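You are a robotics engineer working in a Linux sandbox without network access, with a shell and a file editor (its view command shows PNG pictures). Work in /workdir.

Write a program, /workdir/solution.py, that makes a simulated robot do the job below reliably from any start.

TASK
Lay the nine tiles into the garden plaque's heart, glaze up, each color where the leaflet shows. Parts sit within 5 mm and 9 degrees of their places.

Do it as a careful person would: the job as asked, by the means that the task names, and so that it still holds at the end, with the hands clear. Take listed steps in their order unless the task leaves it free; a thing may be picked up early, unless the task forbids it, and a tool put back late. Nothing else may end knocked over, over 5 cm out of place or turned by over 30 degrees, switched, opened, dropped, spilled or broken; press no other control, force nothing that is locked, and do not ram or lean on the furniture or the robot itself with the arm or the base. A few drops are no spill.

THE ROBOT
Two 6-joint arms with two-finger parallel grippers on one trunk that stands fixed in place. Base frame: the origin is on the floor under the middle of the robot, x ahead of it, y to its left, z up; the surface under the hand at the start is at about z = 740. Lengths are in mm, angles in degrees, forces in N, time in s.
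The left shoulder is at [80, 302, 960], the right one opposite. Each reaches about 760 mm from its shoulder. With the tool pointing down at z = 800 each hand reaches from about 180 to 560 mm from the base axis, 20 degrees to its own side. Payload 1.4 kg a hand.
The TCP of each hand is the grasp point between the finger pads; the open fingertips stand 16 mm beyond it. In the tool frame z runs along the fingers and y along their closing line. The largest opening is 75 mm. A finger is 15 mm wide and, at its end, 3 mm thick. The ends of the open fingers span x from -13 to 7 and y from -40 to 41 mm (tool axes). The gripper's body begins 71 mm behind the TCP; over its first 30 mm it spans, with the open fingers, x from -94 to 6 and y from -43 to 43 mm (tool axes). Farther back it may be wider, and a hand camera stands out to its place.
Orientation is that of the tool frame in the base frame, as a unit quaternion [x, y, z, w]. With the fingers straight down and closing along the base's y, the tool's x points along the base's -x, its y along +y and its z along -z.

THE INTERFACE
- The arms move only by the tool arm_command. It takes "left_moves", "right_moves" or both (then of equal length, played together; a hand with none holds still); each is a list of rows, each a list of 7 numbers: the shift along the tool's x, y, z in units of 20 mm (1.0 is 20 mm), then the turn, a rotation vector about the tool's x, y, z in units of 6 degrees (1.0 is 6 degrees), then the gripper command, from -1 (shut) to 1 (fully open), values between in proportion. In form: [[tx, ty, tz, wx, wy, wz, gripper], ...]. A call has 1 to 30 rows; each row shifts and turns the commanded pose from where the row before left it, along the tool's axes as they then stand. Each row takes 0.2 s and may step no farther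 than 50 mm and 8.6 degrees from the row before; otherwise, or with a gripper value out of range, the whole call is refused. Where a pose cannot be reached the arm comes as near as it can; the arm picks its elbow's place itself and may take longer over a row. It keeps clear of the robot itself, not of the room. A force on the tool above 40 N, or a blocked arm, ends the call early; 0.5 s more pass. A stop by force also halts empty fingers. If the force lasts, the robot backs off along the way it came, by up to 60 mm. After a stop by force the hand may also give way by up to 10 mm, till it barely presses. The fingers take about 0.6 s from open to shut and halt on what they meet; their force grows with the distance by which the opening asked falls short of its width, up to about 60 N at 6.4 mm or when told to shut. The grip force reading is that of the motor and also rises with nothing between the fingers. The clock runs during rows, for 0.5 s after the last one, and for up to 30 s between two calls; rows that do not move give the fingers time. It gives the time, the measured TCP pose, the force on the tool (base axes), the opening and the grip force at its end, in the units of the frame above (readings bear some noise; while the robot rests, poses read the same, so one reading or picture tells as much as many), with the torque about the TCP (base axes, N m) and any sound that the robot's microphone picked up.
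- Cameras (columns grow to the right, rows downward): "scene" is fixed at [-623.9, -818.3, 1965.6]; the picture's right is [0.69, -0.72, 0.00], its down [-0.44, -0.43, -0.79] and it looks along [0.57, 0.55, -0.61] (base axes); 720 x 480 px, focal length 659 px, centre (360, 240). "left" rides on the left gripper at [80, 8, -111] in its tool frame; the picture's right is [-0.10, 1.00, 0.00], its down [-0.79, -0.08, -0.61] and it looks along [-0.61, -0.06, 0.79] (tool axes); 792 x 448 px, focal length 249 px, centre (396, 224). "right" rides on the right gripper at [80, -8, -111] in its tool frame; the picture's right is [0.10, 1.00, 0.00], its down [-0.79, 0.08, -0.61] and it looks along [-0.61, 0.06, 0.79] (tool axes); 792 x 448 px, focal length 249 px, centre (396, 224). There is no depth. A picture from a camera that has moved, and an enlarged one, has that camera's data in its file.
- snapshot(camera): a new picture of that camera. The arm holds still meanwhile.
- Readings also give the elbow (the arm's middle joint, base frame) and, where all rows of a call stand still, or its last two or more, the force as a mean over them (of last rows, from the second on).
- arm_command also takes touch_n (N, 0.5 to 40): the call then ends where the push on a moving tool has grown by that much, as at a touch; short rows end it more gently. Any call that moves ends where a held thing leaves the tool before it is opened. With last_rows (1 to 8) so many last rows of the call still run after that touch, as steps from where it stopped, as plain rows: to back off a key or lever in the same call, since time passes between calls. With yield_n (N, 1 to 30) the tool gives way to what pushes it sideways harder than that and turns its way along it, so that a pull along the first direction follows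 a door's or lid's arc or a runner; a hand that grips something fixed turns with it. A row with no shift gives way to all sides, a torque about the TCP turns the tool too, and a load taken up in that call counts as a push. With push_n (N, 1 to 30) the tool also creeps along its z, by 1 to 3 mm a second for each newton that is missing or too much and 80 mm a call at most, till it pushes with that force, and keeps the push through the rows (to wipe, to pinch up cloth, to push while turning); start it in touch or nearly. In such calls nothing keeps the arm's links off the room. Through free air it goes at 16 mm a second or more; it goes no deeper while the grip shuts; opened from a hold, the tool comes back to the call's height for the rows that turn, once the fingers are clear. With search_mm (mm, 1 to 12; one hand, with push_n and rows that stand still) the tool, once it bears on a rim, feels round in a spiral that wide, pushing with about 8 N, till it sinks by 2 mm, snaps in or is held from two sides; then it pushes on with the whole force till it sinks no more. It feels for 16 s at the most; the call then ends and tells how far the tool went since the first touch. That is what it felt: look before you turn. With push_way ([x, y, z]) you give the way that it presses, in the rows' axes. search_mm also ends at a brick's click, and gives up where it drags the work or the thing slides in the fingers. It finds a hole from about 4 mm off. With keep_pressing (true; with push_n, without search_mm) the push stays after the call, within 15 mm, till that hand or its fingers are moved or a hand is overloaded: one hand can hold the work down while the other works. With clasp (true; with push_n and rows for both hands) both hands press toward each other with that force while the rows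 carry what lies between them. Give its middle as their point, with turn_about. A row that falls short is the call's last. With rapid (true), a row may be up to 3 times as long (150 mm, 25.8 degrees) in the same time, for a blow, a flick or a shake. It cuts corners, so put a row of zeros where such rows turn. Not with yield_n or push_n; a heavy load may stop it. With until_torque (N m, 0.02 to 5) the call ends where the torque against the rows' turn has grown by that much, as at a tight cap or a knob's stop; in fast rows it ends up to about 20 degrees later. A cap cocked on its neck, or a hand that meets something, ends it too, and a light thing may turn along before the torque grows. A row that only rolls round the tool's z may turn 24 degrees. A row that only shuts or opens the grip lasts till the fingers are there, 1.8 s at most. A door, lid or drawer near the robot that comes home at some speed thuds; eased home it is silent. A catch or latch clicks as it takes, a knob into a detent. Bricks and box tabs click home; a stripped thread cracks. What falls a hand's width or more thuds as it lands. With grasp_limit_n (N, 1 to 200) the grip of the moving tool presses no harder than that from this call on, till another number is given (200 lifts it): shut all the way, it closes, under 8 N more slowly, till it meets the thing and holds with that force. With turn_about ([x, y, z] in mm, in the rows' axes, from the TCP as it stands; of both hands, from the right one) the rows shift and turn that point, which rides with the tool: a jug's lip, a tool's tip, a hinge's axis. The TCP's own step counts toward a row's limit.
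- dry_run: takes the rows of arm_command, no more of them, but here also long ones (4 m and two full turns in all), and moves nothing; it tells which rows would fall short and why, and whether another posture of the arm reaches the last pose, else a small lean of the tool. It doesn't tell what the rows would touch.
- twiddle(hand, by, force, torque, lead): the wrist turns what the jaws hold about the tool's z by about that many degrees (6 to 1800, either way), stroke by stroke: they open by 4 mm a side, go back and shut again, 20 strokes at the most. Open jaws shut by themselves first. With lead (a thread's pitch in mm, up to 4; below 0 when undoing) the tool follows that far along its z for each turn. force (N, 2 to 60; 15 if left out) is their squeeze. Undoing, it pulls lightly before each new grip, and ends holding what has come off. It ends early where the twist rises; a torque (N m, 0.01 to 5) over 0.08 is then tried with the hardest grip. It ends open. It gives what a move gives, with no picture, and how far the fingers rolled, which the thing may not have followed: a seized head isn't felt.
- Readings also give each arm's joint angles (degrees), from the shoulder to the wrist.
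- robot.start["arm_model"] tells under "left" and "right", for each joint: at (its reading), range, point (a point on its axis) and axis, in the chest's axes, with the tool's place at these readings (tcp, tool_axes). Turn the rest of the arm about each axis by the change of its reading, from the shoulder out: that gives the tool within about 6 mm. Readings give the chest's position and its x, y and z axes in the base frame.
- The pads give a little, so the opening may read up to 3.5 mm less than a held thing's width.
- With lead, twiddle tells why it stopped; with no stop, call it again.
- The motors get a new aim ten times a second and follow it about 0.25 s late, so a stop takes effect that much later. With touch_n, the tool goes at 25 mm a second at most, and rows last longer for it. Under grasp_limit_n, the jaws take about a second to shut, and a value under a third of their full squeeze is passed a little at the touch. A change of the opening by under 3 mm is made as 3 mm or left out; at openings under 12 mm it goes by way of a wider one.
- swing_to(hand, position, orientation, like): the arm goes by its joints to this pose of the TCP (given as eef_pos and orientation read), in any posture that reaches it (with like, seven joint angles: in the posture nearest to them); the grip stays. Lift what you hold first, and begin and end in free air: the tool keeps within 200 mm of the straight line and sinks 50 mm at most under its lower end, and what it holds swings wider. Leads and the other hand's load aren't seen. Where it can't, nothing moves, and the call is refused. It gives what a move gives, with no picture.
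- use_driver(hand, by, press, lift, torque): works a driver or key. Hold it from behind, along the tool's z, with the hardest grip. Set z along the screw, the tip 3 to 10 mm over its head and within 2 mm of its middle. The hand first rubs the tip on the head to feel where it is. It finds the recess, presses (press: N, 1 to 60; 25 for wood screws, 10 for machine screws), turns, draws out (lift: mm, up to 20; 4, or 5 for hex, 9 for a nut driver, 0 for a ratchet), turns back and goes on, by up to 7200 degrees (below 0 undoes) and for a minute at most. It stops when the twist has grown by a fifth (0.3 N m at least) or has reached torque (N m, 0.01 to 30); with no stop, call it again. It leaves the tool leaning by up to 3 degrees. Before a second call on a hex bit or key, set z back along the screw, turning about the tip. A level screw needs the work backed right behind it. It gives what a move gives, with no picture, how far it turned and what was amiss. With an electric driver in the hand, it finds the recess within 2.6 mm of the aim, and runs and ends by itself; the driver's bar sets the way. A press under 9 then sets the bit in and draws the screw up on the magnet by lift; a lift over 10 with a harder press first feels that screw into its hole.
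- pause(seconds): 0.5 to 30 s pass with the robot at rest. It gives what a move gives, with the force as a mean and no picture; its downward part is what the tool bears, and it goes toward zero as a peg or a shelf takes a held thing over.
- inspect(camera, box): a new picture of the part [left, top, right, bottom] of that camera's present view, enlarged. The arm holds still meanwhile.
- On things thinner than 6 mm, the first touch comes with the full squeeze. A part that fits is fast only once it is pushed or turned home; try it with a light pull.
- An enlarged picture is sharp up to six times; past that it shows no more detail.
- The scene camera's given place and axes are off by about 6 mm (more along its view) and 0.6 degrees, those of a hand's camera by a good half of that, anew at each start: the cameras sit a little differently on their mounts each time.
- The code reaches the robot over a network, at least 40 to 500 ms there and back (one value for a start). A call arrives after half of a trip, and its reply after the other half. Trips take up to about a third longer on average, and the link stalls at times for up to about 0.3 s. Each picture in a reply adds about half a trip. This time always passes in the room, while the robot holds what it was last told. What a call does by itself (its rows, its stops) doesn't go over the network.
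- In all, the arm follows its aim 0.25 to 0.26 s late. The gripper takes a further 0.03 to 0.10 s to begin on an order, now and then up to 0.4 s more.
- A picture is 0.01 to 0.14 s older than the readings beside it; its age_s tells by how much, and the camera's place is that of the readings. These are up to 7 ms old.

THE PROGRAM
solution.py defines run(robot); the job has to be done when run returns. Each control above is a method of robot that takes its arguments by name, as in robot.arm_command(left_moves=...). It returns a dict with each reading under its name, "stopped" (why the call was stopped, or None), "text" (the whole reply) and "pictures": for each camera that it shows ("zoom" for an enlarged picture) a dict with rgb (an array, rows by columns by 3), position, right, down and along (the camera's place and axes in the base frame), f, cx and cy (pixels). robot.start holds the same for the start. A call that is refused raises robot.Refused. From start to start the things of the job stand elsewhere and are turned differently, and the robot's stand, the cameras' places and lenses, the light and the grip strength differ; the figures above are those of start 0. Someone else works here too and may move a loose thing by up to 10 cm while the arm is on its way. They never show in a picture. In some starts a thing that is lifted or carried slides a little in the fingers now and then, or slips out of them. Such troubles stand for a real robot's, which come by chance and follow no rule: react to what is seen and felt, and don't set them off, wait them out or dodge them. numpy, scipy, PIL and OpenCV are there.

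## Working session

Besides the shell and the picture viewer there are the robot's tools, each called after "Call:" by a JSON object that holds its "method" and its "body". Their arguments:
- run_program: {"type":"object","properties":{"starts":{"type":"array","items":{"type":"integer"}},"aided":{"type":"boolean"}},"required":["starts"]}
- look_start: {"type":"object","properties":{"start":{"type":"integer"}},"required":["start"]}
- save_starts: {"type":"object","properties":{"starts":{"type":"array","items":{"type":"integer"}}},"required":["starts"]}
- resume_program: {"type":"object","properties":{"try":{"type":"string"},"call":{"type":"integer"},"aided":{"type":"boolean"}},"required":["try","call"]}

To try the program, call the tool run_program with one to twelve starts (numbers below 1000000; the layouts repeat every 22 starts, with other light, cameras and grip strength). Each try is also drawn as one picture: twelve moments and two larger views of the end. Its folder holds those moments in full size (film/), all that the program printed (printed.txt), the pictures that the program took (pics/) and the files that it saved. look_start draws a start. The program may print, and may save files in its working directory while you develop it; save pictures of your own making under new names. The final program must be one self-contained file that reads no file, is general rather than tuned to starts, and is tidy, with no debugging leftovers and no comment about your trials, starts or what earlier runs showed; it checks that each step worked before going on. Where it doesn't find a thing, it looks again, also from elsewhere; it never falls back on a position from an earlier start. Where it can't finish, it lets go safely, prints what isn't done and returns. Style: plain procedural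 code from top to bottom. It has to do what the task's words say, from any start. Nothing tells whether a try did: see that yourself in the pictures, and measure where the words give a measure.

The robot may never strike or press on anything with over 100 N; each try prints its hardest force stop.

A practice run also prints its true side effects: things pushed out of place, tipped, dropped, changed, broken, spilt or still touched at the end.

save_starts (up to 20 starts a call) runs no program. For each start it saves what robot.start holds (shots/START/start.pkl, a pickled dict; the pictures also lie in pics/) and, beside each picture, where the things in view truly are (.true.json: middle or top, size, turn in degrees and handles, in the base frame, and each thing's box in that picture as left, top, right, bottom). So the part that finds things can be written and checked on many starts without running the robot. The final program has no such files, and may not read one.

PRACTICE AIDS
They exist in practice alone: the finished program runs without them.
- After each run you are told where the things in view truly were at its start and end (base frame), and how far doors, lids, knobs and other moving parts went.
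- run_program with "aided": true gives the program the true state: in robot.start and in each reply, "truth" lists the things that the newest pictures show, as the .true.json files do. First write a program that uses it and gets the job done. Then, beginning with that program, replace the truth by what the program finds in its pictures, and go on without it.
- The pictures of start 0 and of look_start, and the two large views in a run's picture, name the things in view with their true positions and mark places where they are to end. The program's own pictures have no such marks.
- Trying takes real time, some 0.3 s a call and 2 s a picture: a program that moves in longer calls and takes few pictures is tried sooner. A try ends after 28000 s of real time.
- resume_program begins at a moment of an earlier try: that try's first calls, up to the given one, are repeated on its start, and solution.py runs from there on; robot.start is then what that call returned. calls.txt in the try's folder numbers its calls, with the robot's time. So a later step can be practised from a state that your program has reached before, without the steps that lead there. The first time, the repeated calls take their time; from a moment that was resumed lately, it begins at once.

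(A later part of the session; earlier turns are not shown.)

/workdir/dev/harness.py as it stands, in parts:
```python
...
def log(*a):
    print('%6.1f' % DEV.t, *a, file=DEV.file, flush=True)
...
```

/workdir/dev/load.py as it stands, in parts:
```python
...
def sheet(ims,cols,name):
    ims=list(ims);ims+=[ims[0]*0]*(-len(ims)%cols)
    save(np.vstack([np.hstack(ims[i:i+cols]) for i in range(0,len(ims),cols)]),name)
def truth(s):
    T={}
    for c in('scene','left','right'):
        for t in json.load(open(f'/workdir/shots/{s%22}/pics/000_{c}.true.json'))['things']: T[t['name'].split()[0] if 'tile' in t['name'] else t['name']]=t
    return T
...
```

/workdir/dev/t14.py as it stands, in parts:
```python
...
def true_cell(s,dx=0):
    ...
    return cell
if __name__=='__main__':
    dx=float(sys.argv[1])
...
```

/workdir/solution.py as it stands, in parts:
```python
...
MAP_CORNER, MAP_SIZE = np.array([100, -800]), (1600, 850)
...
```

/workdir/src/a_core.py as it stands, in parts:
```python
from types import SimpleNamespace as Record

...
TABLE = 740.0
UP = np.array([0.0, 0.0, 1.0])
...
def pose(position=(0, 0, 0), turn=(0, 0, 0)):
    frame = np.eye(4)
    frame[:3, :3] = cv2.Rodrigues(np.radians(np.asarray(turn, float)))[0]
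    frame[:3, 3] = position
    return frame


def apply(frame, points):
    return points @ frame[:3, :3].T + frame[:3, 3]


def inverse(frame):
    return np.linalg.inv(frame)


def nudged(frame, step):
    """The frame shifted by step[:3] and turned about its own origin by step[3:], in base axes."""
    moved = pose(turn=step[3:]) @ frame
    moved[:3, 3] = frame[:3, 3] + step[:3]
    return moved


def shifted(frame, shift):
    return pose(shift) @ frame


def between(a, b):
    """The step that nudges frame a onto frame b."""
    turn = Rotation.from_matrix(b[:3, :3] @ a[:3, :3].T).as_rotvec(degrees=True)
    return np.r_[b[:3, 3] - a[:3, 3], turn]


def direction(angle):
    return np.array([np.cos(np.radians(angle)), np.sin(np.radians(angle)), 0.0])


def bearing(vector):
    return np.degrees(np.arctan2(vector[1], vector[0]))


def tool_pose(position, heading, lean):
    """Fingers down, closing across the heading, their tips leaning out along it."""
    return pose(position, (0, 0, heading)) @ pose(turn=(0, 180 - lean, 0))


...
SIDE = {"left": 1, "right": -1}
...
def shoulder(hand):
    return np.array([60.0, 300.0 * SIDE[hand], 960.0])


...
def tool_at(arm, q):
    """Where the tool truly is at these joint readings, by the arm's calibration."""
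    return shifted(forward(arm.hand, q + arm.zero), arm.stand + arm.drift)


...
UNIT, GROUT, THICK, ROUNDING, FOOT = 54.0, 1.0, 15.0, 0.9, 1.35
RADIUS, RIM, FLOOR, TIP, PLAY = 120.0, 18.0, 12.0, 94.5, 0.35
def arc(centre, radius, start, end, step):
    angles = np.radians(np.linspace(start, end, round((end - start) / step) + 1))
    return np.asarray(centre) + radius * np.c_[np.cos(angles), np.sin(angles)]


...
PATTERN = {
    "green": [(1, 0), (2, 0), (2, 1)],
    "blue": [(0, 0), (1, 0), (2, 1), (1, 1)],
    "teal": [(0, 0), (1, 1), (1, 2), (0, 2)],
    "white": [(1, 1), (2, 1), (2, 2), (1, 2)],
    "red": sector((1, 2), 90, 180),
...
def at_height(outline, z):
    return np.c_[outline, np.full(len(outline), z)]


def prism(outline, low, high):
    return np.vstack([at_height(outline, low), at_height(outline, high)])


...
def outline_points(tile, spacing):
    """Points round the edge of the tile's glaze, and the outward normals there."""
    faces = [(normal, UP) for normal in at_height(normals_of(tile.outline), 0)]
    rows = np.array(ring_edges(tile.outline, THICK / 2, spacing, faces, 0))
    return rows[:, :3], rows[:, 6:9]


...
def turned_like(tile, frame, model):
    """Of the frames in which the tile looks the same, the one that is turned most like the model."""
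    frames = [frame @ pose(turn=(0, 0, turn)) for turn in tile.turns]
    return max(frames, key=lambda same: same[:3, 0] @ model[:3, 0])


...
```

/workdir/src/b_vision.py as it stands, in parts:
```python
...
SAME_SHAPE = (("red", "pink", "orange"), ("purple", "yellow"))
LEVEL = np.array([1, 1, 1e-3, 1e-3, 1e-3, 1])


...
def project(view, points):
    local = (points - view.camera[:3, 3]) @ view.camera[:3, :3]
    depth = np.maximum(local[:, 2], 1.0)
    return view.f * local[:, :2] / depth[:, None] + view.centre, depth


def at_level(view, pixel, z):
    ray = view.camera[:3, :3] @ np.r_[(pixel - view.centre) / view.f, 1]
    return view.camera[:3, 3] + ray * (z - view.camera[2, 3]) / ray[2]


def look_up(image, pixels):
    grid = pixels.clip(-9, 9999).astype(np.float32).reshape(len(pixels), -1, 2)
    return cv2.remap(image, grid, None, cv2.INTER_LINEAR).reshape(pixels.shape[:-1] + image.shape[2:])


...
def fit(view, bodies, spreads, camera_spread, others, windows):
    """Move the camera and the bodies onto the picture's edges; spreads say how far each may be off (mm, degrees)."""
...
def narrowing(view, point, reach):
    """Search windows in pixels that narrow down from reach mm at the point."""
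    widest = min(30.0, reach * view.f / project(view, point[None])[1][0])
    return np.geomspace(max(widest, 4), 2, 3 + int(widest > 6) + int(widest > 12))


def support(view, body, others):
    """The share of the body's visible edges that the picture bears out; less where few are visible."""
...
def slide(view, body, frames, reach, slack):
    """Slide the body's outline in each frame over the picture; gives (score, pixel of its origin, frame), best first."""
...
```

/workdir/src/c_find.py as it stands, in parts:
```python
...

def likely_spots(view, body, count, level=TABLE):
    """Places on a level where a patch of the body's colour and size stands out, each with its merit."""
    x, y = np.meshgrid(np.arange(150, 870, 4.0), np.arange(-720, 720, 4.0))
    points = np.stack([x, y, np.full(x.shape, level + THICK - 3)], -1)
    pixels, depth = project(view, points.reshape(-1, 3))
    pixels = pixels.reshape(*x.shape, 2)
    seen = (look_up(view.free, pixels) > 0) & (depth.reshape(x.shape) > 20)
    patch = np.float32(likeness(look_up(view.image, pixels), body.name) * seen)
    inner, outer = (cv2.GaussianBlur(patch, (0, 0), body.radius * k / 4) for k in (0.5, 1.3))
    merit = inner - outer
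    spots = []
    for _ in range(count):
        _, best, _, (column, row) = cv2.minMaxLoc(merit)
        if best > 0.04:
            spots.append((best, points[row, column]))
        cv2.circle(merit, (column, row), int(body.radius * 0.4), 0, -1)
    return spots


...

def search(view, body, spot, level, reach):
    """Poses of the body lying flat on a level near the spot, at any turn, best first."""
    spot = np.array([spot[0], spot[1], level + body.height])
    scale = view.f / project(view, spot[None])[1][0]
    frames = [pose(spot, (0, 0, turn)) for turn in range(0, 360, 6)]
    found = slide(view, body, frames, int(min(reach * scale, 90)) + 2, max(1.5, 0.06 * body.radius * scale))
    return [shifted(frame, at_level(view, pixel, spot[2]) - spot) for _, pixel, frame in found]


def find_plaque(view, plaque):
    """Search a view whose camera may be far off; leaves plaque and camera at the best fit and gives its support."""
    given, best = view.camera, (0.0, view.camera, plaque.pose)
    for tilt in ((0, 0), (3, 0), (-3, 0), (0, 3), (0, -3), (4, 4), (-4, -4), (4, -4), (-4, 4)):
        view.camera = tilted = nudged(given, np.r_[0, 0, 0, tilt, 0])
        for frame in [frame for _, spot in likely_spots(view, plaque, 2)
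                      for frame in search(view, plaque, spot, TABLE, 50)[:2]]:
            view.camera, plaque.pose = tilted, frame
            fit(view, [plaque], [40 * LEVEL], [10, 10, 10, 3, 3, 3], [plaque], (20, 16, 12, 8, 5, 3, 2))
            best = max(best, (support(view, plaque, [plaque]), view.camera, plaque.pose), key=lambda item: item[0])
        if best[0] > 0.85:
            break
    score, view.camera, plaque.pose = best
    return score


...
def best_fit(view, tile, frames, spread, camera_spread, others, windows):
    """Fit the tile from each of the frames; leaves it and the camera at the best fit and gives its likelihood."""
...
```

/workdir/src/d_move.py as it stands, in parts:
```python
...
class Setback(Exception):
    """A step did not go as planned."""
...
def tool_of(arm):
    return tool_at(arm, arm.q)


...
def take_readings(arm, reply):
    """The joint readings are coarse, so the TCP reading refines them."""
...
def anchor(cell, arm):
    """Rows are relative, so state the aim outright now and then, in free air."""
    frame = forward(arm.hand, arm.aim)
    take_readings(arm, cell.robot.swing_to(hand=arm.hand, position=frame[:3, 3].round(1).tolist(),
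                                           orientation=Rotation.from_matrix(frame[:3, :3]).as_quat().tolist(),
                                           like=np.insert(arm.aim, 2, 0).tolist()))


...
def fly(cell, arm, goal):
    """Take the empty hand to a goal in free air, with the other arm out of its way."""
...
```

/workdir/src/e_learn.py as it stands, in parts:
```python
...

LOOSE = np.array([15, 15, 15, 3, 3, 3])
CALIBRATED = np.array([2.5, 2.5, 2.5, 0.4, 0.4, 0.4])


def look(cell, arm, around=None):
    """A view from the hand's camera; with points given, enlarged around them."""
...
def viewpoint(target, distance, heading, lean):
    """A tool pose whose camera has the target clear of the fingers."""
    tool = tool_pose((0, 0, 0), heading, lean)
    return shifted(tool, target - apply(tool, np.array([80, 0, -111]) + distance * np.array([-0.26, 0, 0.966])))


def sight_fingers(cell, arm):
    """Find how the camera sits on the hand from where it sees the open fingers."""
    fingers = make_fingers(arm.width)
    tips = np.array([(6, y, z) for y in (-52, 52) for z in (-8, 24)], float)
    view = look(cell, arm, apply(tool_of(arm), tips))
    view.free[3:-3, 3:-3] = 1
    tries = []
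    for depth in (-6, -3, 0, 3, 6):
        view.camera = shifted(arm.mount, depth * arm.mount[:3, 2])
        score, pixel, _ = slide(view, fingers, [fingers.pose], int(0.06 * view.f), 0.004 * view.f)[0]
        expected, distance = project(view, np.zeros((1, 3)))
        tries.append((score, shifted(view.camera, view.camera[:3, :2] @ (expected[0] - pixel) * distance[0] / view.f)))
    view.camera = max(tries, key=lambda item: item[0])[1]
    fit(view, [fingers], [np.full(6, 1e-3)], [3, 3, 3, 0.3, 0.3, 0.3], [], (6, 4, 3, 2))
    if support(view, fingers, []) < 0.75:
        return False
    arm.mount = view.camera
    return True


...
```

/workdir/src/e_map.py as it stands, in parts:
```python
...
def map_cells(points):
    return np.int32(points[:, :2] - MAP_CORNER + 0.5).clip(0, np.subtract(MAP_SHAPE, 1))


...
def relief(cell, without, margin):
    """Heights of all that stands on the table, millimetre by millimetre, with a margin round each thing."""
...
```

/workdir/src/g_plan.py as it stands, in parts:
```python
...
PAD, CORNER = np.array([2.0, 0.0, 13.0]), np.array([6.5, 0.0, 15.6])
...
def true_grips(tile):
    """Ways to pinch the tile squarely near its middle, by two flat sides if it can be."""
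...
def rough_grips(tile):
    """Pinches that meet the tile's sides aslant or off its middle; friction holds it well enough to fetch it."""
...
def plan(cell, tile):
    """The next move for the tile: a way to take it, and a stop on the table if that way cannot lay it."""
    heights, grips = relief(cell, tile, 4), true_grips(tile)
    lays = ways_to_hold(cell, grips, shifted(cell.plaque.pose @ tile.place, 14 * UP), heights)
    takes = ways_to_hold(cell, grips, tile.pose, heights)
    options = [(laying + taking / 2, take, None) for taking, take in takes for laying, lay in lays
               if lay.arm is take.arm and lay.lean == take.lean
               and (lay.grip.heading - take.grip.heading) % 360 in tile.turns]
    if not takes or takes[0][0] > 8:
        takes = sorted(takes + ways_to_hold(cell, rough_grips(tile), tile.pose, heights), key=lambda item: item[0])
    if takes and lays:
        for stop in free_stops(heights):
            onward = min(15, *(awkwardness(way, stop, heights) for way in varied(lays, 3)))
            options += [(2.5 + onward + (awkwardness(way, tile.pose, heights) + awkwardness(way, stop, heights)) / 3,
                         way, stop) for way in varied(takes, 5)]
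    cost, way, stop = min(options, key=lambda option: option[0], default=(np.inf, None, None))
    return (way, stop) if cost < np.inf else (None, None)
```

View /workdir/start0/pics/000_scene.png

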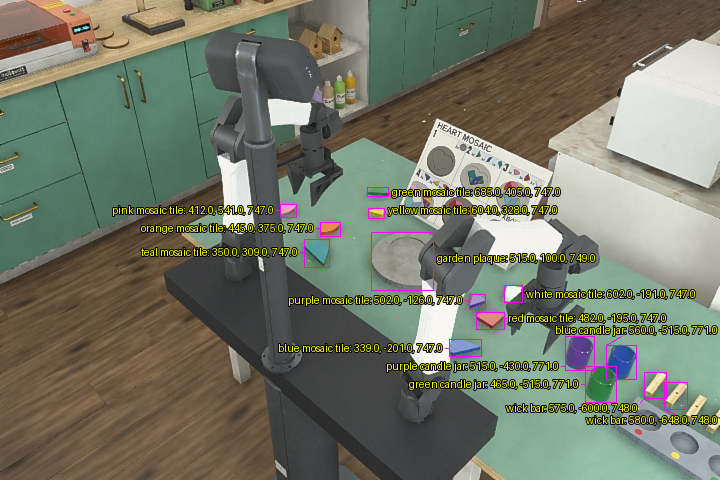

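```bash
cd /workdir && grep -v "look \|TEXT" runs/017_start10/log.txt | cut -c1-190 | head -120
```

```text
  62.5 cal left 6 worst 4.913036946100192 [-0.36  1.46 -1.34  5.26  4.23 -2.08] [ 0.    0.   -1.13] [513.01 -87.67 740.  ] -42.98351062136865
 135.9 cal right 6 worst 4.948255792846396 [ 1.14 -0.21  0.73 -0.42 -0.4  -2.52] [-0.02 -0.17  0.22] [510.11 -90.83 740.  ] -43.44925988440672
 135.9 spotted [0.87 0.93 0.93 0.99 0.97 1.   0.89 0.98 0.97]
 135.9 MARK green call 48 cpu 34
 135.9 PLAN green left 45.0 27 stop
 165.2 watch green 0.98 [ 2.23 -8.13 -0.    0.   -0.    0.19] cam [-0.1   0.18  3.63 -0.2  -0.01  0.01]
 181.1   down [ 4.79 -1.55  3.44  0.04  0.58  0.04] [-0.07  1.07 -1.2  -0.22 -0.14 -0.11]
 181.1 watch green 1.0 [-2.16  1.92 -0.   -0.   -0.    0.37] cam [-0.1   0.05  1.94  0.07  0.09  0.  ]
 192.6   before closing [ 1.98 -1.11  0.59  0.94  2.61 -0.02]
 193.8   closed 35.0 35.8 20.4 [ 3.87 -1.33  3.25  0.78  2.41  0.01]
 196.2   lifted 792.6911428179958 [-0.14 -0.89 -0.84  0.77 -0.16 -0.17]
 200.4 held green 1.0 [-0.15 -0.26 -0.05 -0.22 -0.68  0.52] lvl [-0.45 -0.46] depth 10.1
 203.6   set down [-0.72  2.34 -2.34 -1.11 -0.35 -0.21]
 208.4 MARK green call 79 cpu 36
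 208.4 PLAN green right 45.0 0 direct
 230.7 watch green 0.95 [ 0.08  2.36 -0.    0.    0.    0.77] cam [-0.08  0.09  2.77 -0.11 -0.15 -0.  ]
 238.5   down [ 0.52 -0.16 -0.7   0.97 -1.34  0.1 ] [ 0.14  0.95 -0.18 -0.42  0.1  -0.34]
 238.5 watch green 1.0 [ 0.   -0.14  0.   -0.    0.   -0.36] cam [-0.    0.01 -1.42  0.05 -0.16  0.  ]
 240.4   before closing [-0.82 -0.82  0.45  0.81 -1.12 -0.52]
 241.6   closed 34.9 35.8 20.0 [-2.18 -0.46  0.3   0.78 -0.98 -0.39]
 244.2   lifted 794.3178612405192 [ 0.22 -0.95 -0.19  0.1   0.09  0.24]
 250.4 held green 0.9 [ 2.09  0.06  0.1  -1.84  0.56 -0.09] lvl [ 0.97 -1.16] depth 7.6
 250.4 plaque 0.91 9 [ 0.89  1.9  -0.46  0.07 -0.31  0.05]
 250.4   entry [0. 0.] seat [-0.01  1.13]
 264.6   down [ 0.01 -0.06 -1.69  2.87 -3.88 -0.1 ] [-0.08  0.63  0.19 -0.81  0.05 -0.19]
 275.7 held green 0.92 [ 0.1  -0.22 -0.41 -1.06 -0.23 -0.35] lvl [-0.29 -6.05] depth 7.3
 275.7 plaque 0.99 9 [ 0.33 -1.24 -1.33  0.05 -0.45 -0.02]
 275.7   miss [-1.51  1.8  -0.75  4.14 -3.94  0.32] [-0.18  0.32 -1.07  0.25  0.01 -0.1 ]
 283.3 held green 0.89 [ 0.18 -0.04 -0.5  -1.09 -0.66 -0.35] lvl [ 0.81 -6.6 ] depth 6.8
 283.3 plaque 0.99 9 [-0.52 -0.96 -0.4   0.04 -0.46 -0.26]
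 283.3   miss [-0.82  1.92 -0.69  5.29 -3.53  0.67] [ 0.11 -0.02 -0.77  0.47  0.01 -0.09]
 295.0 held green 0.87 [ 0.18 -0.04 -0.35 -0.36 -0.24 -0.12] lvl [ 1.24 -6.79] depth 6.5
 295.0 plaque 1.0 4 [-1.41  1.11 -0.14  0.06 -0.3  -0.05]
 295.0   miss [-0.59 -0.84 -0.79  5.72 -3.49  0.47] [-0.15  0.4  -1.27  0.41 -0.03 -0.27]
 306.6 held green 0.85 [ 0.22 -0.05 -0.46 -0.54 -0.19 -0.18] lvl [ 1.69 -6.97] depth 6.1
 306.6 plaque 0.99 4 [-0.7   0.33 -0.44  0.07 -0.44 -0.01]
 306.6   miss [-1.01 -0.2   0.19  6.16 -3.14  0.06] [-0.26 -0.11 -0.51  0.18  0.01 -0.06]
 308.4 held green 0.85 [-0.06 -0.01  0.1  -0.15 -0.08 -0.01] lvl [ 1.79 -7.12] depth 6.2
 308.4 plaque 0.99 4 [-0.8  -0.64 -0.79  0.02 -0.35  0.  ]
 308.4   miss [ 0.14  0.08  0.09  6.39 -3.26  0.19] [-0.3   0.   -0.75  0.36  0.02 -0.25]
 313.3 plaque 0.91 4 [-1.23  0.66 -0.43  0.02 -0.3   0.03]
 313.3 EXAMINE green flat 0.99 [-0.79  1.8   0.36] free 1.00 raised 1.0 [-0.77  1.87 -0.01  0.43 -1.55  0.28]
 313.3 MARK blue call 141 cpu 42
 313.3 PLAN blue right 45.0 0 direct
 319.6 watch blue 0.92 [ 0.38 -0.06 -0.   -0.    0.    0.1 ] cam [-0.02  0.    0.5   0.02 -0.05  0.  ]
 327.3   down [ 1.61  0.14 -2.09  0.13 -1.08  0.13] [-0.38  1.47 -0.92 -0.08 -0.21 -0.4 ]
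 327.3 watch blue 0.89 [-0.67  0.13 -0.    0.    0.   -0.09] cam [ 0.04 -0.01  1.08 -0.11 -0.04 -0.  ]
 330.6   before closing [ 0.83  0.03  1.2   0.1  -1.08 -0.22]
 331.8   closed 35.9 36.2 23.1 [ 2.55  0.52  2.76  0.1  -1.35 -0.15]
 334.1   lifted 793.7859739349911 [-0.35 -0.86 -0.87  0.82 -0.19 -0.08]
 339.8 held blue 0.96 [-0.12 -0.27  0.65 -1.01  1.11  0.55] lvl [ 0.56 -1.52] depth 10.6
 339.8 plaque 0.95 9 [ 1.87 -1.2  -0.7  -0.05 -0.23 -0.18]
 339.8   entry [-2.72  2.73] seat [-0.28  1.16]
 344.1   down [-3.75 -1.75 -4.79  1.46 -1.26  0.18] [-0.14  1.52 -1.    0.43 -0.35 -0.37]
 349.7 held blue 0.93 [-0.42  0.19  0.1   2.17 -0.62  0.01] lvl [-1.3  -0.73] depth 10.6
 349.7 plaque 0.96 4 [-0.43  0.97 -0.73 -0.05 -0.28 -0.14]
 349.7   miss [ 0.47 -4.18 -1.54 -0.31 -1.17 -0.08] [-0.4  -0.02 -0.76  0.32 -0.36 -0.46]
 358.5 held blue 0.93 [ 0.02 -0.03 -0.11 -0.41 -0.46 -0.21] lvl [-0.8  -0.88] depth 10.4
 358.5 plaque 0.96 4 [-0.58  1.4  -0.26  0.01 -0.26  0.06]
 358.5   miss [ 0.1  -1.01  1.07  0.08 -0.93  0.37] [-0.55 -0.12 -1.14  0.65 -0.33 -0.56]
 363.4 held blue 0.87 [ 0.01  0.01 -0.    0.09  0.24  0.13] lvl [-1.16 -1.04] depth 10.4
 363.4 plaque 0.96 4 [-0.86  0.32 -0.33 -0.   -0.29  0.18]
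 363.4   miss [ 0.55 -0.29 -1.08 -0.03 -1.26 -0.51] [-0.64 -0.21 -0.56  0.11 -0.27 -0.38]
 368.1 plaque 0.93 4 [-1.58 -0.06 -0.48 -0.1  -0.03  0.08]
 368.1 EXAMINE blue flat 0.96 [0.08 1.44 0.13] free 0.97 raised 1.2 [-0.25  1.46  0.96  0.82 -0.09  0.12]
 368.1 MARK teal call 175 cpu 47
 368.1 PLAN teal right 90.0 8 direct
 373.2 watch teal 0.98 [ 0.9   0.42  0.    0.   -0.    0.14] cam [ 0.08  0.01 -0.79 -0.05  0.19 -0.  ]
 389.7   down [-0.2   0.16  0.15  2.39 -2.37 -0.01] [-0.41  0.53  0.39 -0.53  0.14 -0.47]
 389.7 watch teal 0.88 [ 0.71 -1.46 -0.    0.   -0.   -0.16] cam [-0.04  0.09  0.22 -0.06  0.3   0.  ]
 389.7   before closing [ 1.13 -0.96  0.08  2.38 -2.3  -0.14]
 391.5   closed 51.6 52.0 18.3 [-0.67 -2.63 -4.51  2.09 -2.09 -0.14]
 393.7   lifted 792.7259132254803 [-0.45 -3.97  4.49 -2.77  0.11 -0.46]
 398.9 held teal 0.91 [ 1.23  1.87 -0.03  0.54 -0.86  0.44] lvl [ 0.26 -0.88] depth 2.4
 398.9 plaque 0.94 4 [-0.41  0.43 -0.92 -0.26  0.03  0.15]
 398.9   entry [-2.34  2.34] seat [1.12 1.63]
 411.6   down [-1.74 -1.27 -2.6   0.52 -0.78  0.1 ] [-0.65  0.4   0.04 -0.81 -0.12 -0.75]
 421.4 held teal 0.95 [-0.41 -0.15  0.38  0.38  0.17 -0.11] lvl [-0.83 -1.39] depth 2.7
 421.4 plaque 0.95 4 [ 0.37  0.15  0.28 -0.26 -0.03  0.14]
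 421.4   miss [ 0.41 -3.4  -1.67  0.7  -1.54 -0.26] [-0.61 -0.45 -0.48 -0.05 -0.02 -0.39]
 432.2 held teal 0.91 [ 0.06  0.22 -0.24  0.37  0.01 -0.01] lvl [-1.17 -1.44] depth 2.4
 432.2 plaque 0.97 4 [ 0.67 -0.69  0.25 -0.17  0.03  0.  ]
 432.2   miss [-0.83 -0.16  1.3   0.42 -1.86 -0.1 ] [-0.67 -0.55 -0.79  0.21 -0.03 -0.61]
 437.2 plaque 0.83 4 [-0.53  0.48  0.1  -0.2   0.05 -0.06]
 437.2 EXAMINE teal flat 0.99 [ 2.42 -0.01  0.7 ] free 0.99 raised -0.1 [ 2.5   0.11 -0.38  0.31 -0.2   0.63]
 437.2 MARK white call 219 cpu 52
 437.2 PLAN white right 0.0 15 direct
 444.6 watch white 1.0 [ 0.71 -1.31 -0.   -0.   -0.   -0.68] cam [ 0.04 -0.05  0.09  0.2   0.1  -0.  ]
 460.2   down [ 2.68 -1.98 -3.63  2.58  5.28 -0.03] [-0.27  1.94 -1.38 -0.14 -0.07 -0.41]
 460.2 watch white 0.96 [ 0.29  2.21 -0.   -0.   -0.    0.11] cam [-0.01  0.11  1.6   0.07  0.23  0.01]
 472.0   before closing [ 8.42 -3.2   0.53  4.87 10.12  0.01]
 472.0 SETBACK the fingers did not come to rest around the white tile
 472.0 MARK white call 240 cpu 54
 472.0 PLAN white right 0.0 15 direct
 478.5 watch white 1.0 [ 0.31  0.19 -0.   -0.   -0.    0.19] cam [-0.02 -0.01  1.25  0.21  0.14 -0.  ]
 494.2   down [ 3.1  -1.23 -4.77  3.2   6.31 -0.02] [-0.35  2.38 -2.    0.41 -0.2  -0.43]
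 494.2 watch white 0.98 [-0.63 -0.92 -0.   -0.   -0.   -0.23] cam [0.04 0.06 0.6  0.08 0.21 0.  ]
 505.9   before closing [10.46 -4.54  2.27  5.41 10.96 -0.09]
 505.9 SETBACK the fingers did not come to rest around the white tile
 505.9 MARK white call 262 cpu 56
 505.9 PLAN white right 0.0 15 direct
 512.5 watch white 1.0 [ 0.3   0.61 -0.   -0.   -0.    0.22] cam [-0.02 -0.04  0.97  0.22  0.13 -0.  ]
 527.9   down [ 5.24 -2.4  -0.57  3.2   6.29 -0.1 ] [-0.41  1.75 -1.68 -0.06 -0.19 -0.39]
 527.9 watch white 0.97 [-0.51 -1.3  -0.   -0.   -0.   -0.3 ] cam [0.03 0.08 0.66 0.11 0.2  0.01]
 539.6   before closing [11.51 -5.45  2.62  6.09 12.69  0.29]
 539.6 SETBACK the fingers did not come to rest around the white tile
 539.6 MARK white call 284 cpu 58
 539.6 PLAN white right 0.0 15 direct
 546.3 watch white 1.0 [ 0.4   1.07 -0.   -0.   -0.    0.28] cam [-0.02 -0.07  0.84  0.19  0.16 -0.  ]
 561.7   down [ 4.17 -2.79 -2.41  3.92  7.94  0.01] [-0.71  1.99 -1.71 -0.02 -0.2  -0.42]
 561.7 watch white 0.97 [ 0.37 -0.23 -0.   -0.    0.   -0.26] cam [-0.05 -0.01  0.65  0.36 -0.1  -0.  ]
 573.4   before closing [ 6.83 -3.35 -2.06  7.36 14.93  0.1 ]
 573.4 SETBACK the fingers did not come to rest around the white tile
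 573.4 MARK white call 306 cpu 60
 573.4 PLAN white right 0.0 15 direct
 580.1 watch white 1.0 [-0.16  0.69 -0.   -0.   -0.    0.28] cam [ 0.01 -0.04  0.72  0.22  0.16 -0.  ]
 595.9   down [ 6.67 -2.08 -0.42  3.97  7.55  0.07] [-0.75  1.99 -2.17  0.23 -0.38 -0.51]
 595.9 watch white 0.98 [-0.42 -2.03 -0.   -0.   -0.   -0.36] cam [-0.02  0.01  1.19  0.11  0.33  0.  ]
 607.6   before closing [11.84 -4.99  2.92  7.58 14.88  0.01]
 607.6 SETBACK the fingers did not come to rest around the white tile
```

```bash
cd /workdir/dev && cat > t26.py <<'EOF'
exec(open('t14.py').read().split("if __name__")[0])
ims=[]
for s in (5,11):
    cell=true_cell(s)
    h=relief(cell,None,0)
    im=np.uint8(np.clip((h-740)*8,0,255))[..., None].repeat(3,2)
    for t in cell.tiles:
        p=map_cells(t.pose[None,:3,3])[0]
        cv2.putText(im,t.name,(int(p[1])-15,int(p[0])),0,.5,(255,0,0),1)
    for h in SIDE:
        p=shoulder(h)[:2]-MAP_CORNER
        cv2.circle(im,(int(p[1]),int(p[0])),473,(0,255,0),1)
    ims.append(im[:700,200:1400])
    b=cell.tiles[1]; print(s,b.pose[:3,3],bearing(b.pose[:3,0]),[(g.heading,round(g.width,1),round(g.cost,1)) for g in true_grips(b)], len(rough_grips(b)), sorted(set(g.heading for g in rough_grips(b))))
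sheet(ims,1,'a')
EOF
python3 t26.py
```

```text
5 [ 483.  -116.   747.5] -179.0 [(np.float64(0.0), np.float64(52.0), np.float64(2.0)), (np.float64(45.0), np.float64(36.2), np.float64(0.0)), (np.float64(180.0), np.float64(52.0), np.float64(2.0)), (np.float64(225.0), np.float64(36.2), np.float64(0.0))] 224 [np.float64(0.0), np.float64(15.0), np.float64(22.5), np.float64(30.0), np.float64(37.5), np.float64(45.0), np.float64(52.5), np.float64(60.0), np.float64(67.5), np.float64(75.0), np.float64(165.0), np.float64(172.5), np.float64(180.0), np.float64(195.0), np.float64(202.5), np.float64(210.0), np.float64(217.5), np.float64(225.0), np.float64(232.5), np.float64(240.0), np.float64(247.5), np.float64(255.0), np.float64(345.0), np.float64(352.5)]
11 [ 498.  -114.   747.5] -52.0 [(np.float64(0.0), np.float64(52.0), np.float64(2.0)), (np.float64(45.0), np.float64(36.2), np.float64(0.0)), (np.float64(180.0), np.float64(52.0), np.float64(2.0)), (np.float64(225.0), np.float64(36.2), np.float64(0.0))] 224 [np.float64(0.0), np.float64(15.0), np.float64(22.5), np.float64(30.0), np.float64(37.5), np.float64(45.0), np.float64(52.5), np.float64(60.0), np.float64(67.5), np.float64(75.0), np.float64(165.0), np.float64(172.5), np.float64(180.0), np.float64(195.0), np.float64(202.5), np.float64(210.0), np.float64(217.5), np.float64(225.0), np.float64(232.5), np.float64(240.0), np.float64(247.5), np.float64(255.0), np.float64(345.0), np.float64(352.5)]
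```

View /workdir/tmp/a.png

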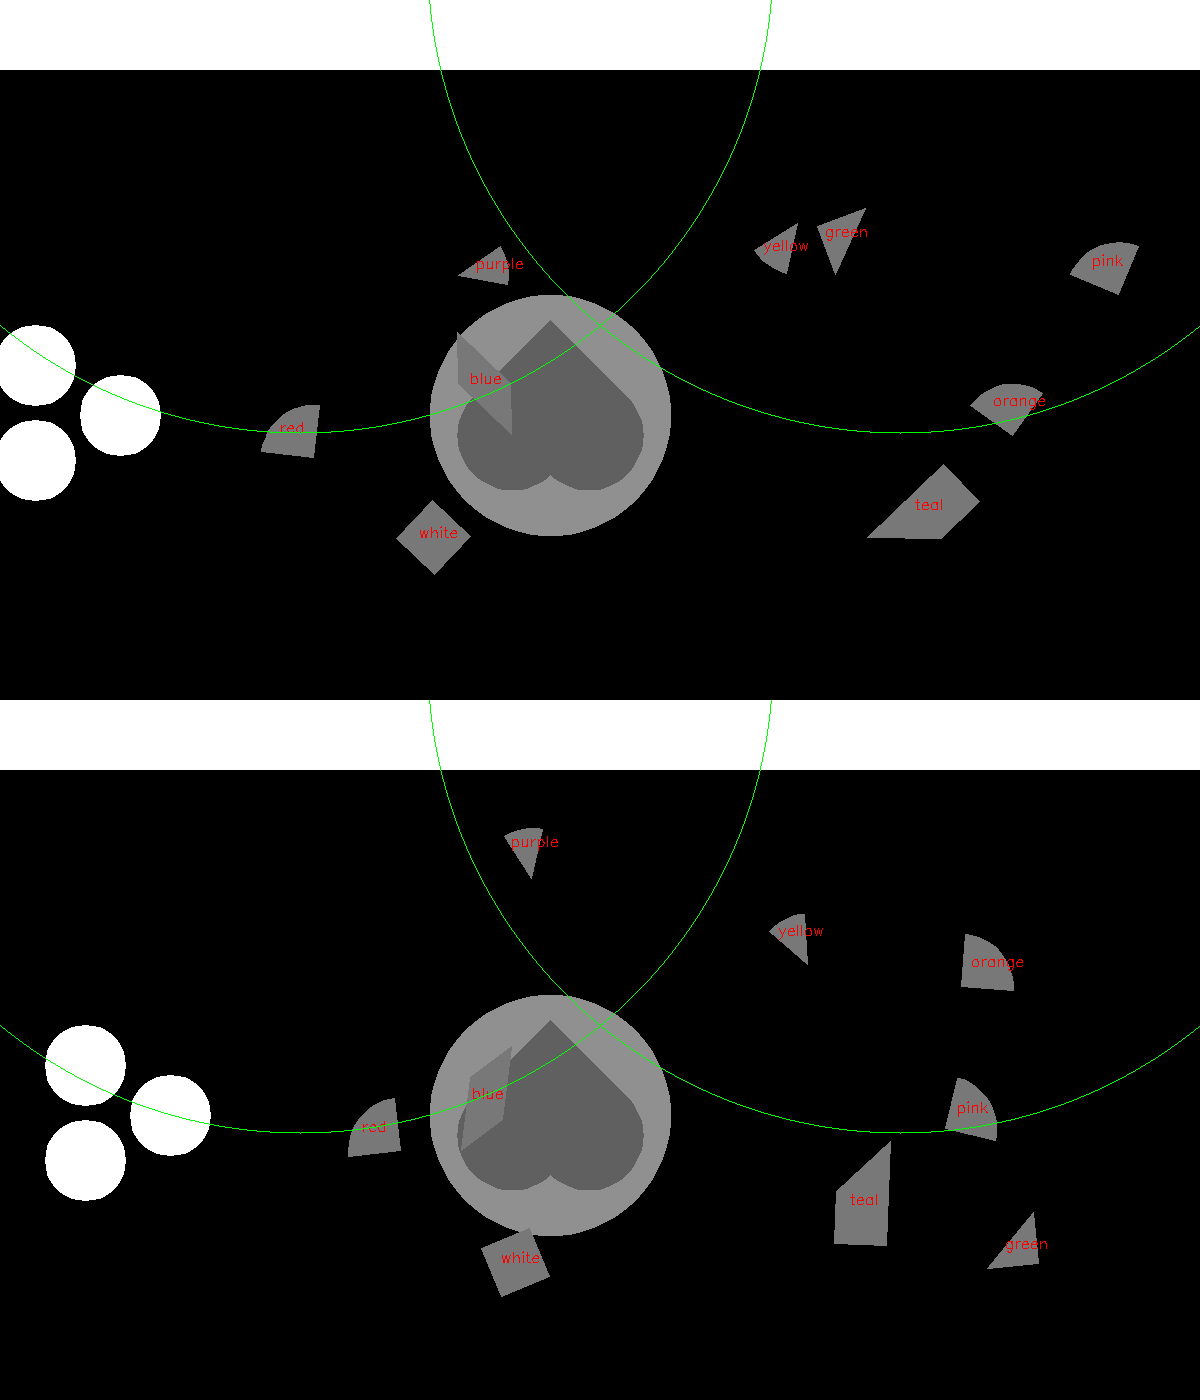

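```bash
cd /workdir/dev && python3 -c "
exec(open('load.py').read())
for s in range(22):
    T=truth(s); print(s, T.get('garden plaque',{}).get('centre'), T.get('garden plaque',{}).get('yaw'), [n for n in PATTERN if n not in T])
print(T.keys())
"
```

```text
0 [515.0, 100.0, 749.0] -90.0 []
1 [515.0, 0.0, 749.0] -90.0 []
2 [515.0, -100.0, 749.0] -90.0 []
3 None None []
4 [565.0, -50.0, 749.0] -90.0 []
5 None None []
6 [515.0, 100.0, 749.0] -90.0 []
7 [515.0, -100.0, 749.0] -90.0 []
8 [515.0, 50.0, 749.0] -90.0 []
9 [515.0, -100.0, 749.0] -90.0 []
10 [515.0, -100.0, 749.0] -90.0 []
11 None None []
12 [515.0, 0.0, 749.0] -90.0 []
13 [515.0, -100.0, 749.0] -90.0 []
14 [515.0, 0.0, 749.0] -90.0 []
15 [515.0, 0.0, 749.0] -90.0 []
16 [515.0, -100.0, 749.0] -90.0 []
17 [515.0, -50.0, 749.0] -90.0 []
18 [515.0, -100.0, 749.0] -90.0 []
19 [515.0, -100.0, 749.0] -90.0 []
20 [515.0, -100.0, 749.0] -90.0 []
21 None None []
dict_keys(['teal', 'orange', 'green', 'yellow', 'pink', 'blue', 'red', 'purple', 'white', 'green candle jar', 'purple candle jar', 'blue candle jar'])
```

```bash
cd /workdir && python3 - <<'EOF'
import re
p='src/c_find.py'; s=open(p).read()
s=s.replace('''def likely_spots(view, body, count, level=TABLE):
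    """Places on a level where a patch of the body's colour and size stands out, each with its merit."""
    x, y = np.meshgrid(np.arange(150, 870, 4.0), np.arange(-720, 720, 4.0))
    points = np.stack([x, y, np.full(x.shape, level + THICK - 3)], -1)
''','''def likely_spots(view, body, count):
    """Frames on the table where a patch of the body's colour and size stands out, each with its merit."""
    x, y = np.meshgrid(np.arange(150, 870, 4.0), np.arange(-720, 720, 4.0))
    points = np.stack([x, y, np.full(x.shape, TABLE + THICK - 3)], -1)
''')
s=s.replace("spots.append((best, points[row, column]))","spots.append((best, pose((*points[row, column, :2], TABLE + body.height))))")
a=s.index('def search('); b=s.index('def find_plaque')
s=s[:a]+'''def search(view, body, frame, turns, reach):
    """The frame turned, and slid level by up to reach mm, to where the picture suggests the body; best first."""
    origin = frame[:3, 3]
    scale = view.f / project(view, origin[None])[1][0]
    frames = [nudged(frame, np.r_[0, 0, 0, 0, 0, turn]) for turn in turns]
    slack = max(1.5, turns.step * body.radius * scale / 100)
    found = slide(view, body, frames, int(min(reach * scale, 110)) + 2, slack)
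    return [shifted(frame, at_level(view, pixel, origin[2]) - origin) for _, pixel, frame in found]


'''+s[b:]
s=s.replace("search(view, plaque, spot, TABLE, 50)","search(view, plaque, spot, ANY_TURN, 50)")
open(p,'w').write(s)
p='src/b_vision.py'; s=open(p).read()
s=s.replace('''LEVEL = np.array([1, 1, 1e-3, 1e-3, 1e-3, 1])
''','''ANY_TURN, SLIGHT_TURN = range(0, 360, 6), range(-9, 10, 3)

# How far a fit may move a thing or a camera, in mm along and degrees about the base axes.
LEVEL = np.array([1, 1, 1e-3, 1e-3, 1e-3, 1])
FREE = np.array([1, 1, 1, 2, 2, 2])
FIXED = np.full(6, 1e-3)
CALIBRATED = np.array([2.5, 2.5, 2.5, 0.4, 0.4, 0.4])
''')
open(p,'w').write(s)
p='src/e_learn.py'; s=open(p).read()
s=s.replace('''LOOSE = np.array([15, 15, 15, 3, 3, 3])
CALIBRATED = np.array([2.5, 2.5, 2.5, 0.4, 0.4, 0.4])


''','')
s=s.replace("[np.full(6, 1e-3)]","[FIXED]")
s=s.rstrip()+"\n"
open(p,'w').write(s)
p='src/d_move.py'; s=open(p).read()
s=s.replace('''    take_readings(arm, cell.robot.swing_to(hand=arm.hand, position=frame[:3, 3].round(1).tolist(),
                                           orientation=Rotation.from_matrix(frame[:3, :3]).as_quat().tolist(),
                                           like=np.insert(arm.aim, 2, 0).tolist()))
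''','''    with suppress(cell.robot.Refused):
        take_readings(arm, cell.robot.swing_to(hand=arm.hand, position=frame[:3, 3].round(1).tolist(),
                                               orientation=Rotation.from_matrix(frame[:3, :3]).as_quat().tolist(),
                                               like=np.insert(arm.aim, 2, 0).tolist()))
''')
open(p,'w').write(s)
p='src/a_core.py'; s=open(p).read()
s=s.replace("from types import SimpleNamespace as Record","from contextlib import suppress\nfrom types import SimpleNamespace as Record")
open(p,'w').write(s)
p='src/g_plan.py'; s=open(p).read()
s=s.replace("relief(cell, tile, 4)","obstacles(cell, tile)")
open(p,'w').write(s)
EOF
cat > src/e_map.py <<'EOF'


# ---------------------------------------------------------------- mapping the table

MAP_CORNER, MAP_SHAPE = np.array([100, -800]), (848, 1600)
CLUTTER = TABLE + 70.0


def disc(radius):
    return cv2.getStructuringElement(cv2.MORPH_ELLIPSE, (2 * radius + 1,) * 2)


def map_cells(points):
    return np.int32(points[:, :2] - MAP_CORNER + 0.5).clip(0, np.subtract(MAP_SHAPE, 1))


def heights_at(heights, points):
    return heights[tuple(map_cells(points).T)]


def clearance(heights, points):
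    return (points[:, 2] - heights_at(heights, points)).min()


def relief(cell, without=None):
    """Heights of the table, the plaque and the tiles, millimetre by millimetre."""
    plaque = cell.plaque
    shapes = [(apply(plaque.pose, at_height(outline, 0)), TABLE + height)
              for outline, height in ((arc((0, 0), RADIUS, 0, 354, 6), RIM), (plaque.outline, FLOOR))]
    for tile in cell.tiles:
        if tile is not without and tile.pose is not None:
            glaze = apply(tile.pose, at_height(tile.outline, THICK / 2))
            shapes.append((glaze, glaze[:, 2].max()))
    heights = np.full(MAP_SHAPE, TABLE, np.float32)
    for outline, height in shapes:
        cv2.fillPoly(heights, [map_cells(outline)[:, ::-1].copy()], float(height))
    return heights


def obstacles(cell, without):
    """Heights that the hand has to stay above: the relief with a margin, and whatever else may stand there."""
    clutter = cv2.dilate(cv2.erode(np.uint8(~cell.charted), disc(3)), disc(5))
    clutter = cv2.resize(clutter, MAP_SHAPE[::-1], interpolation=cv2.INTER_NEAREST)
    return np.maximum(cv2.dilate(relief(cell, without), disc(4)), clutter * np.float32(CLUTTER))


def chart(cell, views):
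    """Note, in squares of 4 mm, where the views show bare table or where the plaque or a tile lies."""
    shape = cell.charted.shape
    points = at_height(4.0 * np.indices(shape).reshape(2, -1).T + MAP_CORNER + 2, TABLE)
    known = heights_at(cv2.dilate(relief(cell), disc(20)), points) > TABLE
    around = ~known & (np.linalg.norm(points - cell.plaque.pose[:3, 3], axis=1) < 2.5 * RADIUS)
    for view in views:
        pixels, depth = project(view, points)
        pixels = pixels.reshape(*shape, 2)
        seen = (look_up(view.free, pixels).ravel() > 0) & (depth > 20)
        colours = look_up(cv2.blur(view.image, (3, 3)), pixels).reshape(-1, 3) + 1
        tints = colours / colours.sum(1)[:, None]
        if (seen & around).sum() > 1000:
            known |= seen & (np.linalg.norm(tints - np.median(tints[seen & around], axis=0), axis=1) < 0.03)
    cell.charted |= known.reshape(shape)
EOF
rm src/f_survey.py src/h_watch.py
cat > src/f_watch.py <<'EOF'


# ---------------------------------------------------------------- looking closely

SEEN, SURE = 0.62, 0.8


def bodies_of(cell):
    return [cell.plaque, *cell.tiles]


def surroundings(tile, frame, margin):
    return apply(frame, prism(arc((0, 0), np.hypot(*tile.outline.T).max() + margin, 0, 315, 45), -THICK / 2, THICK / 2))


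def follow_camera(arm, view):
    """Take the fitted camera's word for where the hand is."""
    arm.drift = arm.drift + (view.camera @ inverse(arm.mount) - tool_of(arm))[:3, 3]


def flattened(frame, level):
    return pose((*frame[:2, 3], level + THICK / 2), (0, 0, bearing(frame[:3, 0])))


def on_plaque(cell, tile):
    return np.hypot(*(tile.pose - cell.plaque.pose)[:2, 3]) < RADIUS


def see_held(arm, view, reach):
    """Find how the tile sits in the fingers, if that is within reach mm of how it sat."""
    tile, tool = arm.held, view.camera @ inverse(arm.mount)
    known = tile.pose = tool @ arm.hold
    pad = apply(tool, PAD)
    frames = [known, shifted(known, -UP)] + search(view, tile, known, SLIGHT_TURN, reach)[:1]
    for angles in (), (-6, 6, -14, 14):
        frames += [pose(pad, angle * tool[:3, 1]) @ pose(-pad) @ frame for angle in angles for frame in frames[::2]]
        score = best_fit(view, tile, frames, 3 * FREE, FIXED, [], narrowing(view, pad, reach / 2))
        if score > 0.85:
            break
    log('  held', tile.name, round(score, 2), between(known, tile.pose), 'lvl', tile.pose[2, :2] * 57.3, 'depth %.1f' % (THICK / 2 - apply(inverse(tile.pose) @ tool, CORNER)[2]))
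    if score < SEEN:
        tile.pose = known
        raise Setback(f"the {tile.name} tile is not seen in the fingers")
    arm.hold = inverse(tool) @ tile.pose


def see_plaque(cell, arm, view):
    """Find where the hand is from the plaque's edges, and then how the laid tiles lie."""
    plaque, bodies, given, best = cell.plaque, bodies_of(cell), view.camera, (0.0, view.camera)
    for reach, shift in (4, 0), (2, 0), (9, 0), (3, 3), (3, -3):
        view.camera = shifted(given, shift * given[:3, 1])
        fit(view, [plaque], [FIXED], CALIBRATED * (1 + (reach > 5)), bodies, narrowing(view, plaque.pose[:3, 3], reach))
        best = max(best, (support(view, plaque, bodies), view.camera), key=lambda item: item[0])
        if best[0] > SURE:
            break
    score, view.camera = best
    log('  plaque', round(score, 2), reach, between(given, view.camera))
    if score < SEEN:
        view.camera = given
        return False
    follow_camera(arm, view)
    if arm.held:
        arm.held.pose = view.camera @ inverse(arm.mount) @ arm.hold
    for tile in cell.tiles:
        if tile.laid:
            known = tile.pose
            frames = [known] + search(view, tile, known, range(-3, 4, 3), 5)[:1]
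            if best_fit(view, tile, frames, 2 * LEVEL, FIXED, bodies, narrowing(view, known[:3, 3], 2)) < SEEN:
                tile.pose = known
    return True


def regain_plaque(cell, arm):
    """Search a full picture for the plaque, which someone may have moved with all that lies in it."""
    view, known = look(cell, arm), cell.plaque.pose
    given, riders = view.camera, [tile for tile in cell.tiles if tile.pose is not None and on_plaque(cell, tile)]
    if find_plaque(view, cell.plaque) < SEEN:
        cell.plaque.pose = known
        raise Setback("the plaque is not in sight")
    found = given @ inverse(view.camera) @ cell.plaque.pose
    cell.plaque.pose = pose((*found[:2, 3], TABLE), (0, 0, bearing(found[:3, 0])))
    log('  REGAINED', between(known, cell.plaque.pose))
    for tile in riders:
        tile.pose = cell.plaque.pose @ inverse(known) @ tile.pose


def ground(cell, tile, scale):
    """The heights under the tile's outline, scaled about its middle."""
    return heights_at(relief(cell, tile), apply(tile.pose, scale * outline_points(tile, 4)[0]))


def fit_flat(cell, view, tile, turns, reach, camera_spread):
    """Fit the tile lying flat on any level that is under it."""
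    pixel, frames = project(view, tile.pose[None, :3, 3])[0][0], []
    for level in np.unique(np.quantile(ground(cell, tile, 0.85), (0.25, 0.75), method="nearest")):
        flat = flattened(tile.pose, level)
        flat[:3, 3] = at_level(view, pixel, flat[2, 3])
        frames += [flat] + search(view, tile, flat, turns, reach)[:3]
    return best_fit(view, tile, frames, 6 * LEVEL, camera_spread, bodies_of(cell), narrowing(view, flat[:3, 3], 2.5))


def fit_propped(cell, view, tile, known, score):
    """Put a tilted fit in place of the flat one, whose score is given, if the picture clearly favours it."""
    flat = tile.pose
    frames = [flat, known] + [nudged(flat, np.r_[0, 0, rise, tilt * direction(angle)]) for angle in range(0, 360, 45)
                              for rise, tilt in ((3, 7), (7, 16), (10, 26)) if score < 0.9]
    tilted = best_fit(view, tile, frames, 3 * FREE, FIXED, bodies_of(cell), narrowing(view, flat[:3, 3], 3))
    raised = np.abs(apply(tile.pose - flat, tile.corners)[:, 2]).max()
    log('  propped? flat %.2f tilted %.2f raised %.1f' % (score, tilted, raised), between(flat, tile.pose))
    if tilted > score + 0.05 and raised > 3.5:
        return tilted
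    tile.pose = flat
    return score


def locate(cell, arm, tile, turns, reach):
    """Look closely for a tile within reach mm of its pose and bring that up to date; gives how sure it is."""
    near, tile.laid = on_plaque(cell, tile), False
    view = look(cell, arm, surroundings(tile, tile.pose, max(reach, 55 * near)))
    if near and not see_plaque(cell, arm, view):
        regain_plaque(cell, arm)
        return 0.0
    known = tile.pose
    score = fit_flat(cell, view, tile, turns, reach, FIXED if near else CALIBRATED)
    if ground(cell, tile, 1.1).max() > TABLE:
        score = fit_propped(cell, view, tile, known, score)
    log('  locate', tile.name, round(score, 2), between(known, tile.pose), 'cam', between(tool_of(arm) @ arm.mount, view.camera)[:3], 'place', between(cell.plaque.pose @ tile.place, turned_like(tile, tile.pose, cell.plaque.pose))[[0, 1, 2, 5]] if near else '')
    if score < SEEN:
        tile.pose = known
        return score
    follow_camera(arm, view)
    tile.pose = turned_like(tile, tile.pose, known)
    tile.laid = np.abs(apply(tile.pose, at_height(tile.outline, -THICK / 2))[:, 2] - TABLE - FLOOR).max() < 1
    return score
EOF
cat > src/g_survey.py <<'EOF'


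# ---------------------------------------------------------------- finding the tiles

SURVEY = ((450, 200, 930, 35, 8), (420, 420, 930, -15, 10), (300, 350, 950, 0, 0), (330, 60, 950, -40, 0))


def survey(cell, arm):
    """Take pictures of the arm's half of the table."""
    s = SIDE[arm.hand]
    for x, y, z, heading, lean in SURVEY:
        fly(cell, arm, tool_pose((x, s * y, z), s * heading, lean))
        view = look(cell, arm)
        cell.survey.append((arm, arm.q, view))


def survey_views(cell):
    """The views taken since the last call, with their cameras where the calibration now puts them."""
    for arm, q, view in cell.survey:
        view.camera = shifted(tool_at(arm, q), -arm.drift) @ arm.mount
    views, cell.survey = [view for _, _, view in cell.survey], []
    return views


def apparent_size(view, tile, spot):
    ray = (spot - view.camera)[:3, 3]
    distance = np.linalg.norm(ray)
    return 1.8 * tile.radius * view.f / distance * np.sqrt(abs(ray[2]) / distance)


def spot_tile(tile, views):
    """Set the tile's pose from whichever of the views shows it best; unless that is beyond doubt it counts as lost."""
    spots = [(merit * min(1, apparent_size(view, tile, spot) / 35) ** 2, spot, view)
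             for view in views for merit, spot in likely_spots(view, tile, 2)]
    best = (0.4, None)
    for _, spot, view in sorted(spots, key=lambda item: -item[0])[:10]:
        camera = view.camera
        score = best_fit(view, tile, search(view, tile, spot, ANY_TURN, 22)[:3], 20 * LEVEL, CALIBRATED, [], (5, 3, 2))
        score *= min(1, apparent_size(view, tile, spot) / 25) ** 0.5
        best, view.camera = max(best, (score, tile.pose), key=lambda item: item[0]), camera
        if score > 0.92:
            break
    log('spotted', tile.name, round(best[0], 2), best[1] is not None and (best[1][:2, 3], round(bearing(best[1][:3, 0]))))
    tile.lost, tile.pose = best[0] < 0.88, best[1]


def look_down(cell, point, turn=0):
    """Bring the handier arm's camera over the point, turned so much from the way that the arm reaches out."""
    arm = min(cell.arms, key=lambda arm: np.linalg.norm(shoulder(arm.hand) - point) - 100 * (not arm.parked))
    offset = point - shoulder(arm.hand)
    lean = np.clip((np.hypot(*offset[:2]) - 330) / 9, 12, 40)
    fly(cell, arm, viewpoint(np.r_[point[:2], TABLE], 270, bearing(offset) + turn, lean))
    return arm


def look_for(cell, arm, tile):
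    """Look closely at where the tile was last known, and at all patches of its colour that are in view."""
    known, view, best = tile.pose, look(cell, arm), (SURE - 0.08, None, False)
    for spot in [spot for _, spot in likely_spots(view, tile, 3)] + [known]:
        tile.pose = spot
        best = max(best, (locate(cell, arm, tile, ANY_TURN, 25), tile.pose, tile.laid), key=lambda item: item[0])
        if best[0] > 0.88:
            break
    tile.lost, tile.laid = best[1] is None, best[2]
    tile.pose = known if tile.lost else best[1]
    chart(cell, [view])


def find_again(cell, tile):
    """Look for a lost tile about where it was last known, from several sides, and all over the table."""
    for turn in 0, 35, -35, 0:
        if tile.pose is None or turn < 0:
            for arm in sorted(cell.arms, key=lambda arm: arm.parked):
                survey(cell, arm)
            known = tile.pose
            spot_tile(tile, survey_views(cell))
            tile.pose = known if tile.pose is None else tile.pose
        if tile.pose is not None:
            look_for(cell, look_down(cell, tile.pose[:3, 3], turn), tile)
        if not tile.lost:
            return
    raise Setback(f"the {tile.name} tile is nowhere to be seen")
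EOF
git mv -k src/g_plan.py src/h_plan.py 2>/dev/null || mv src/g_plan.py src/h_plan.py; ls src
```

```text
a_core.py
b_vision.py
c_find.py
d_move.py
e_learn.py
e_map.py
f_watch.py
g_survey.py
h_plan.py
i_work.py
```

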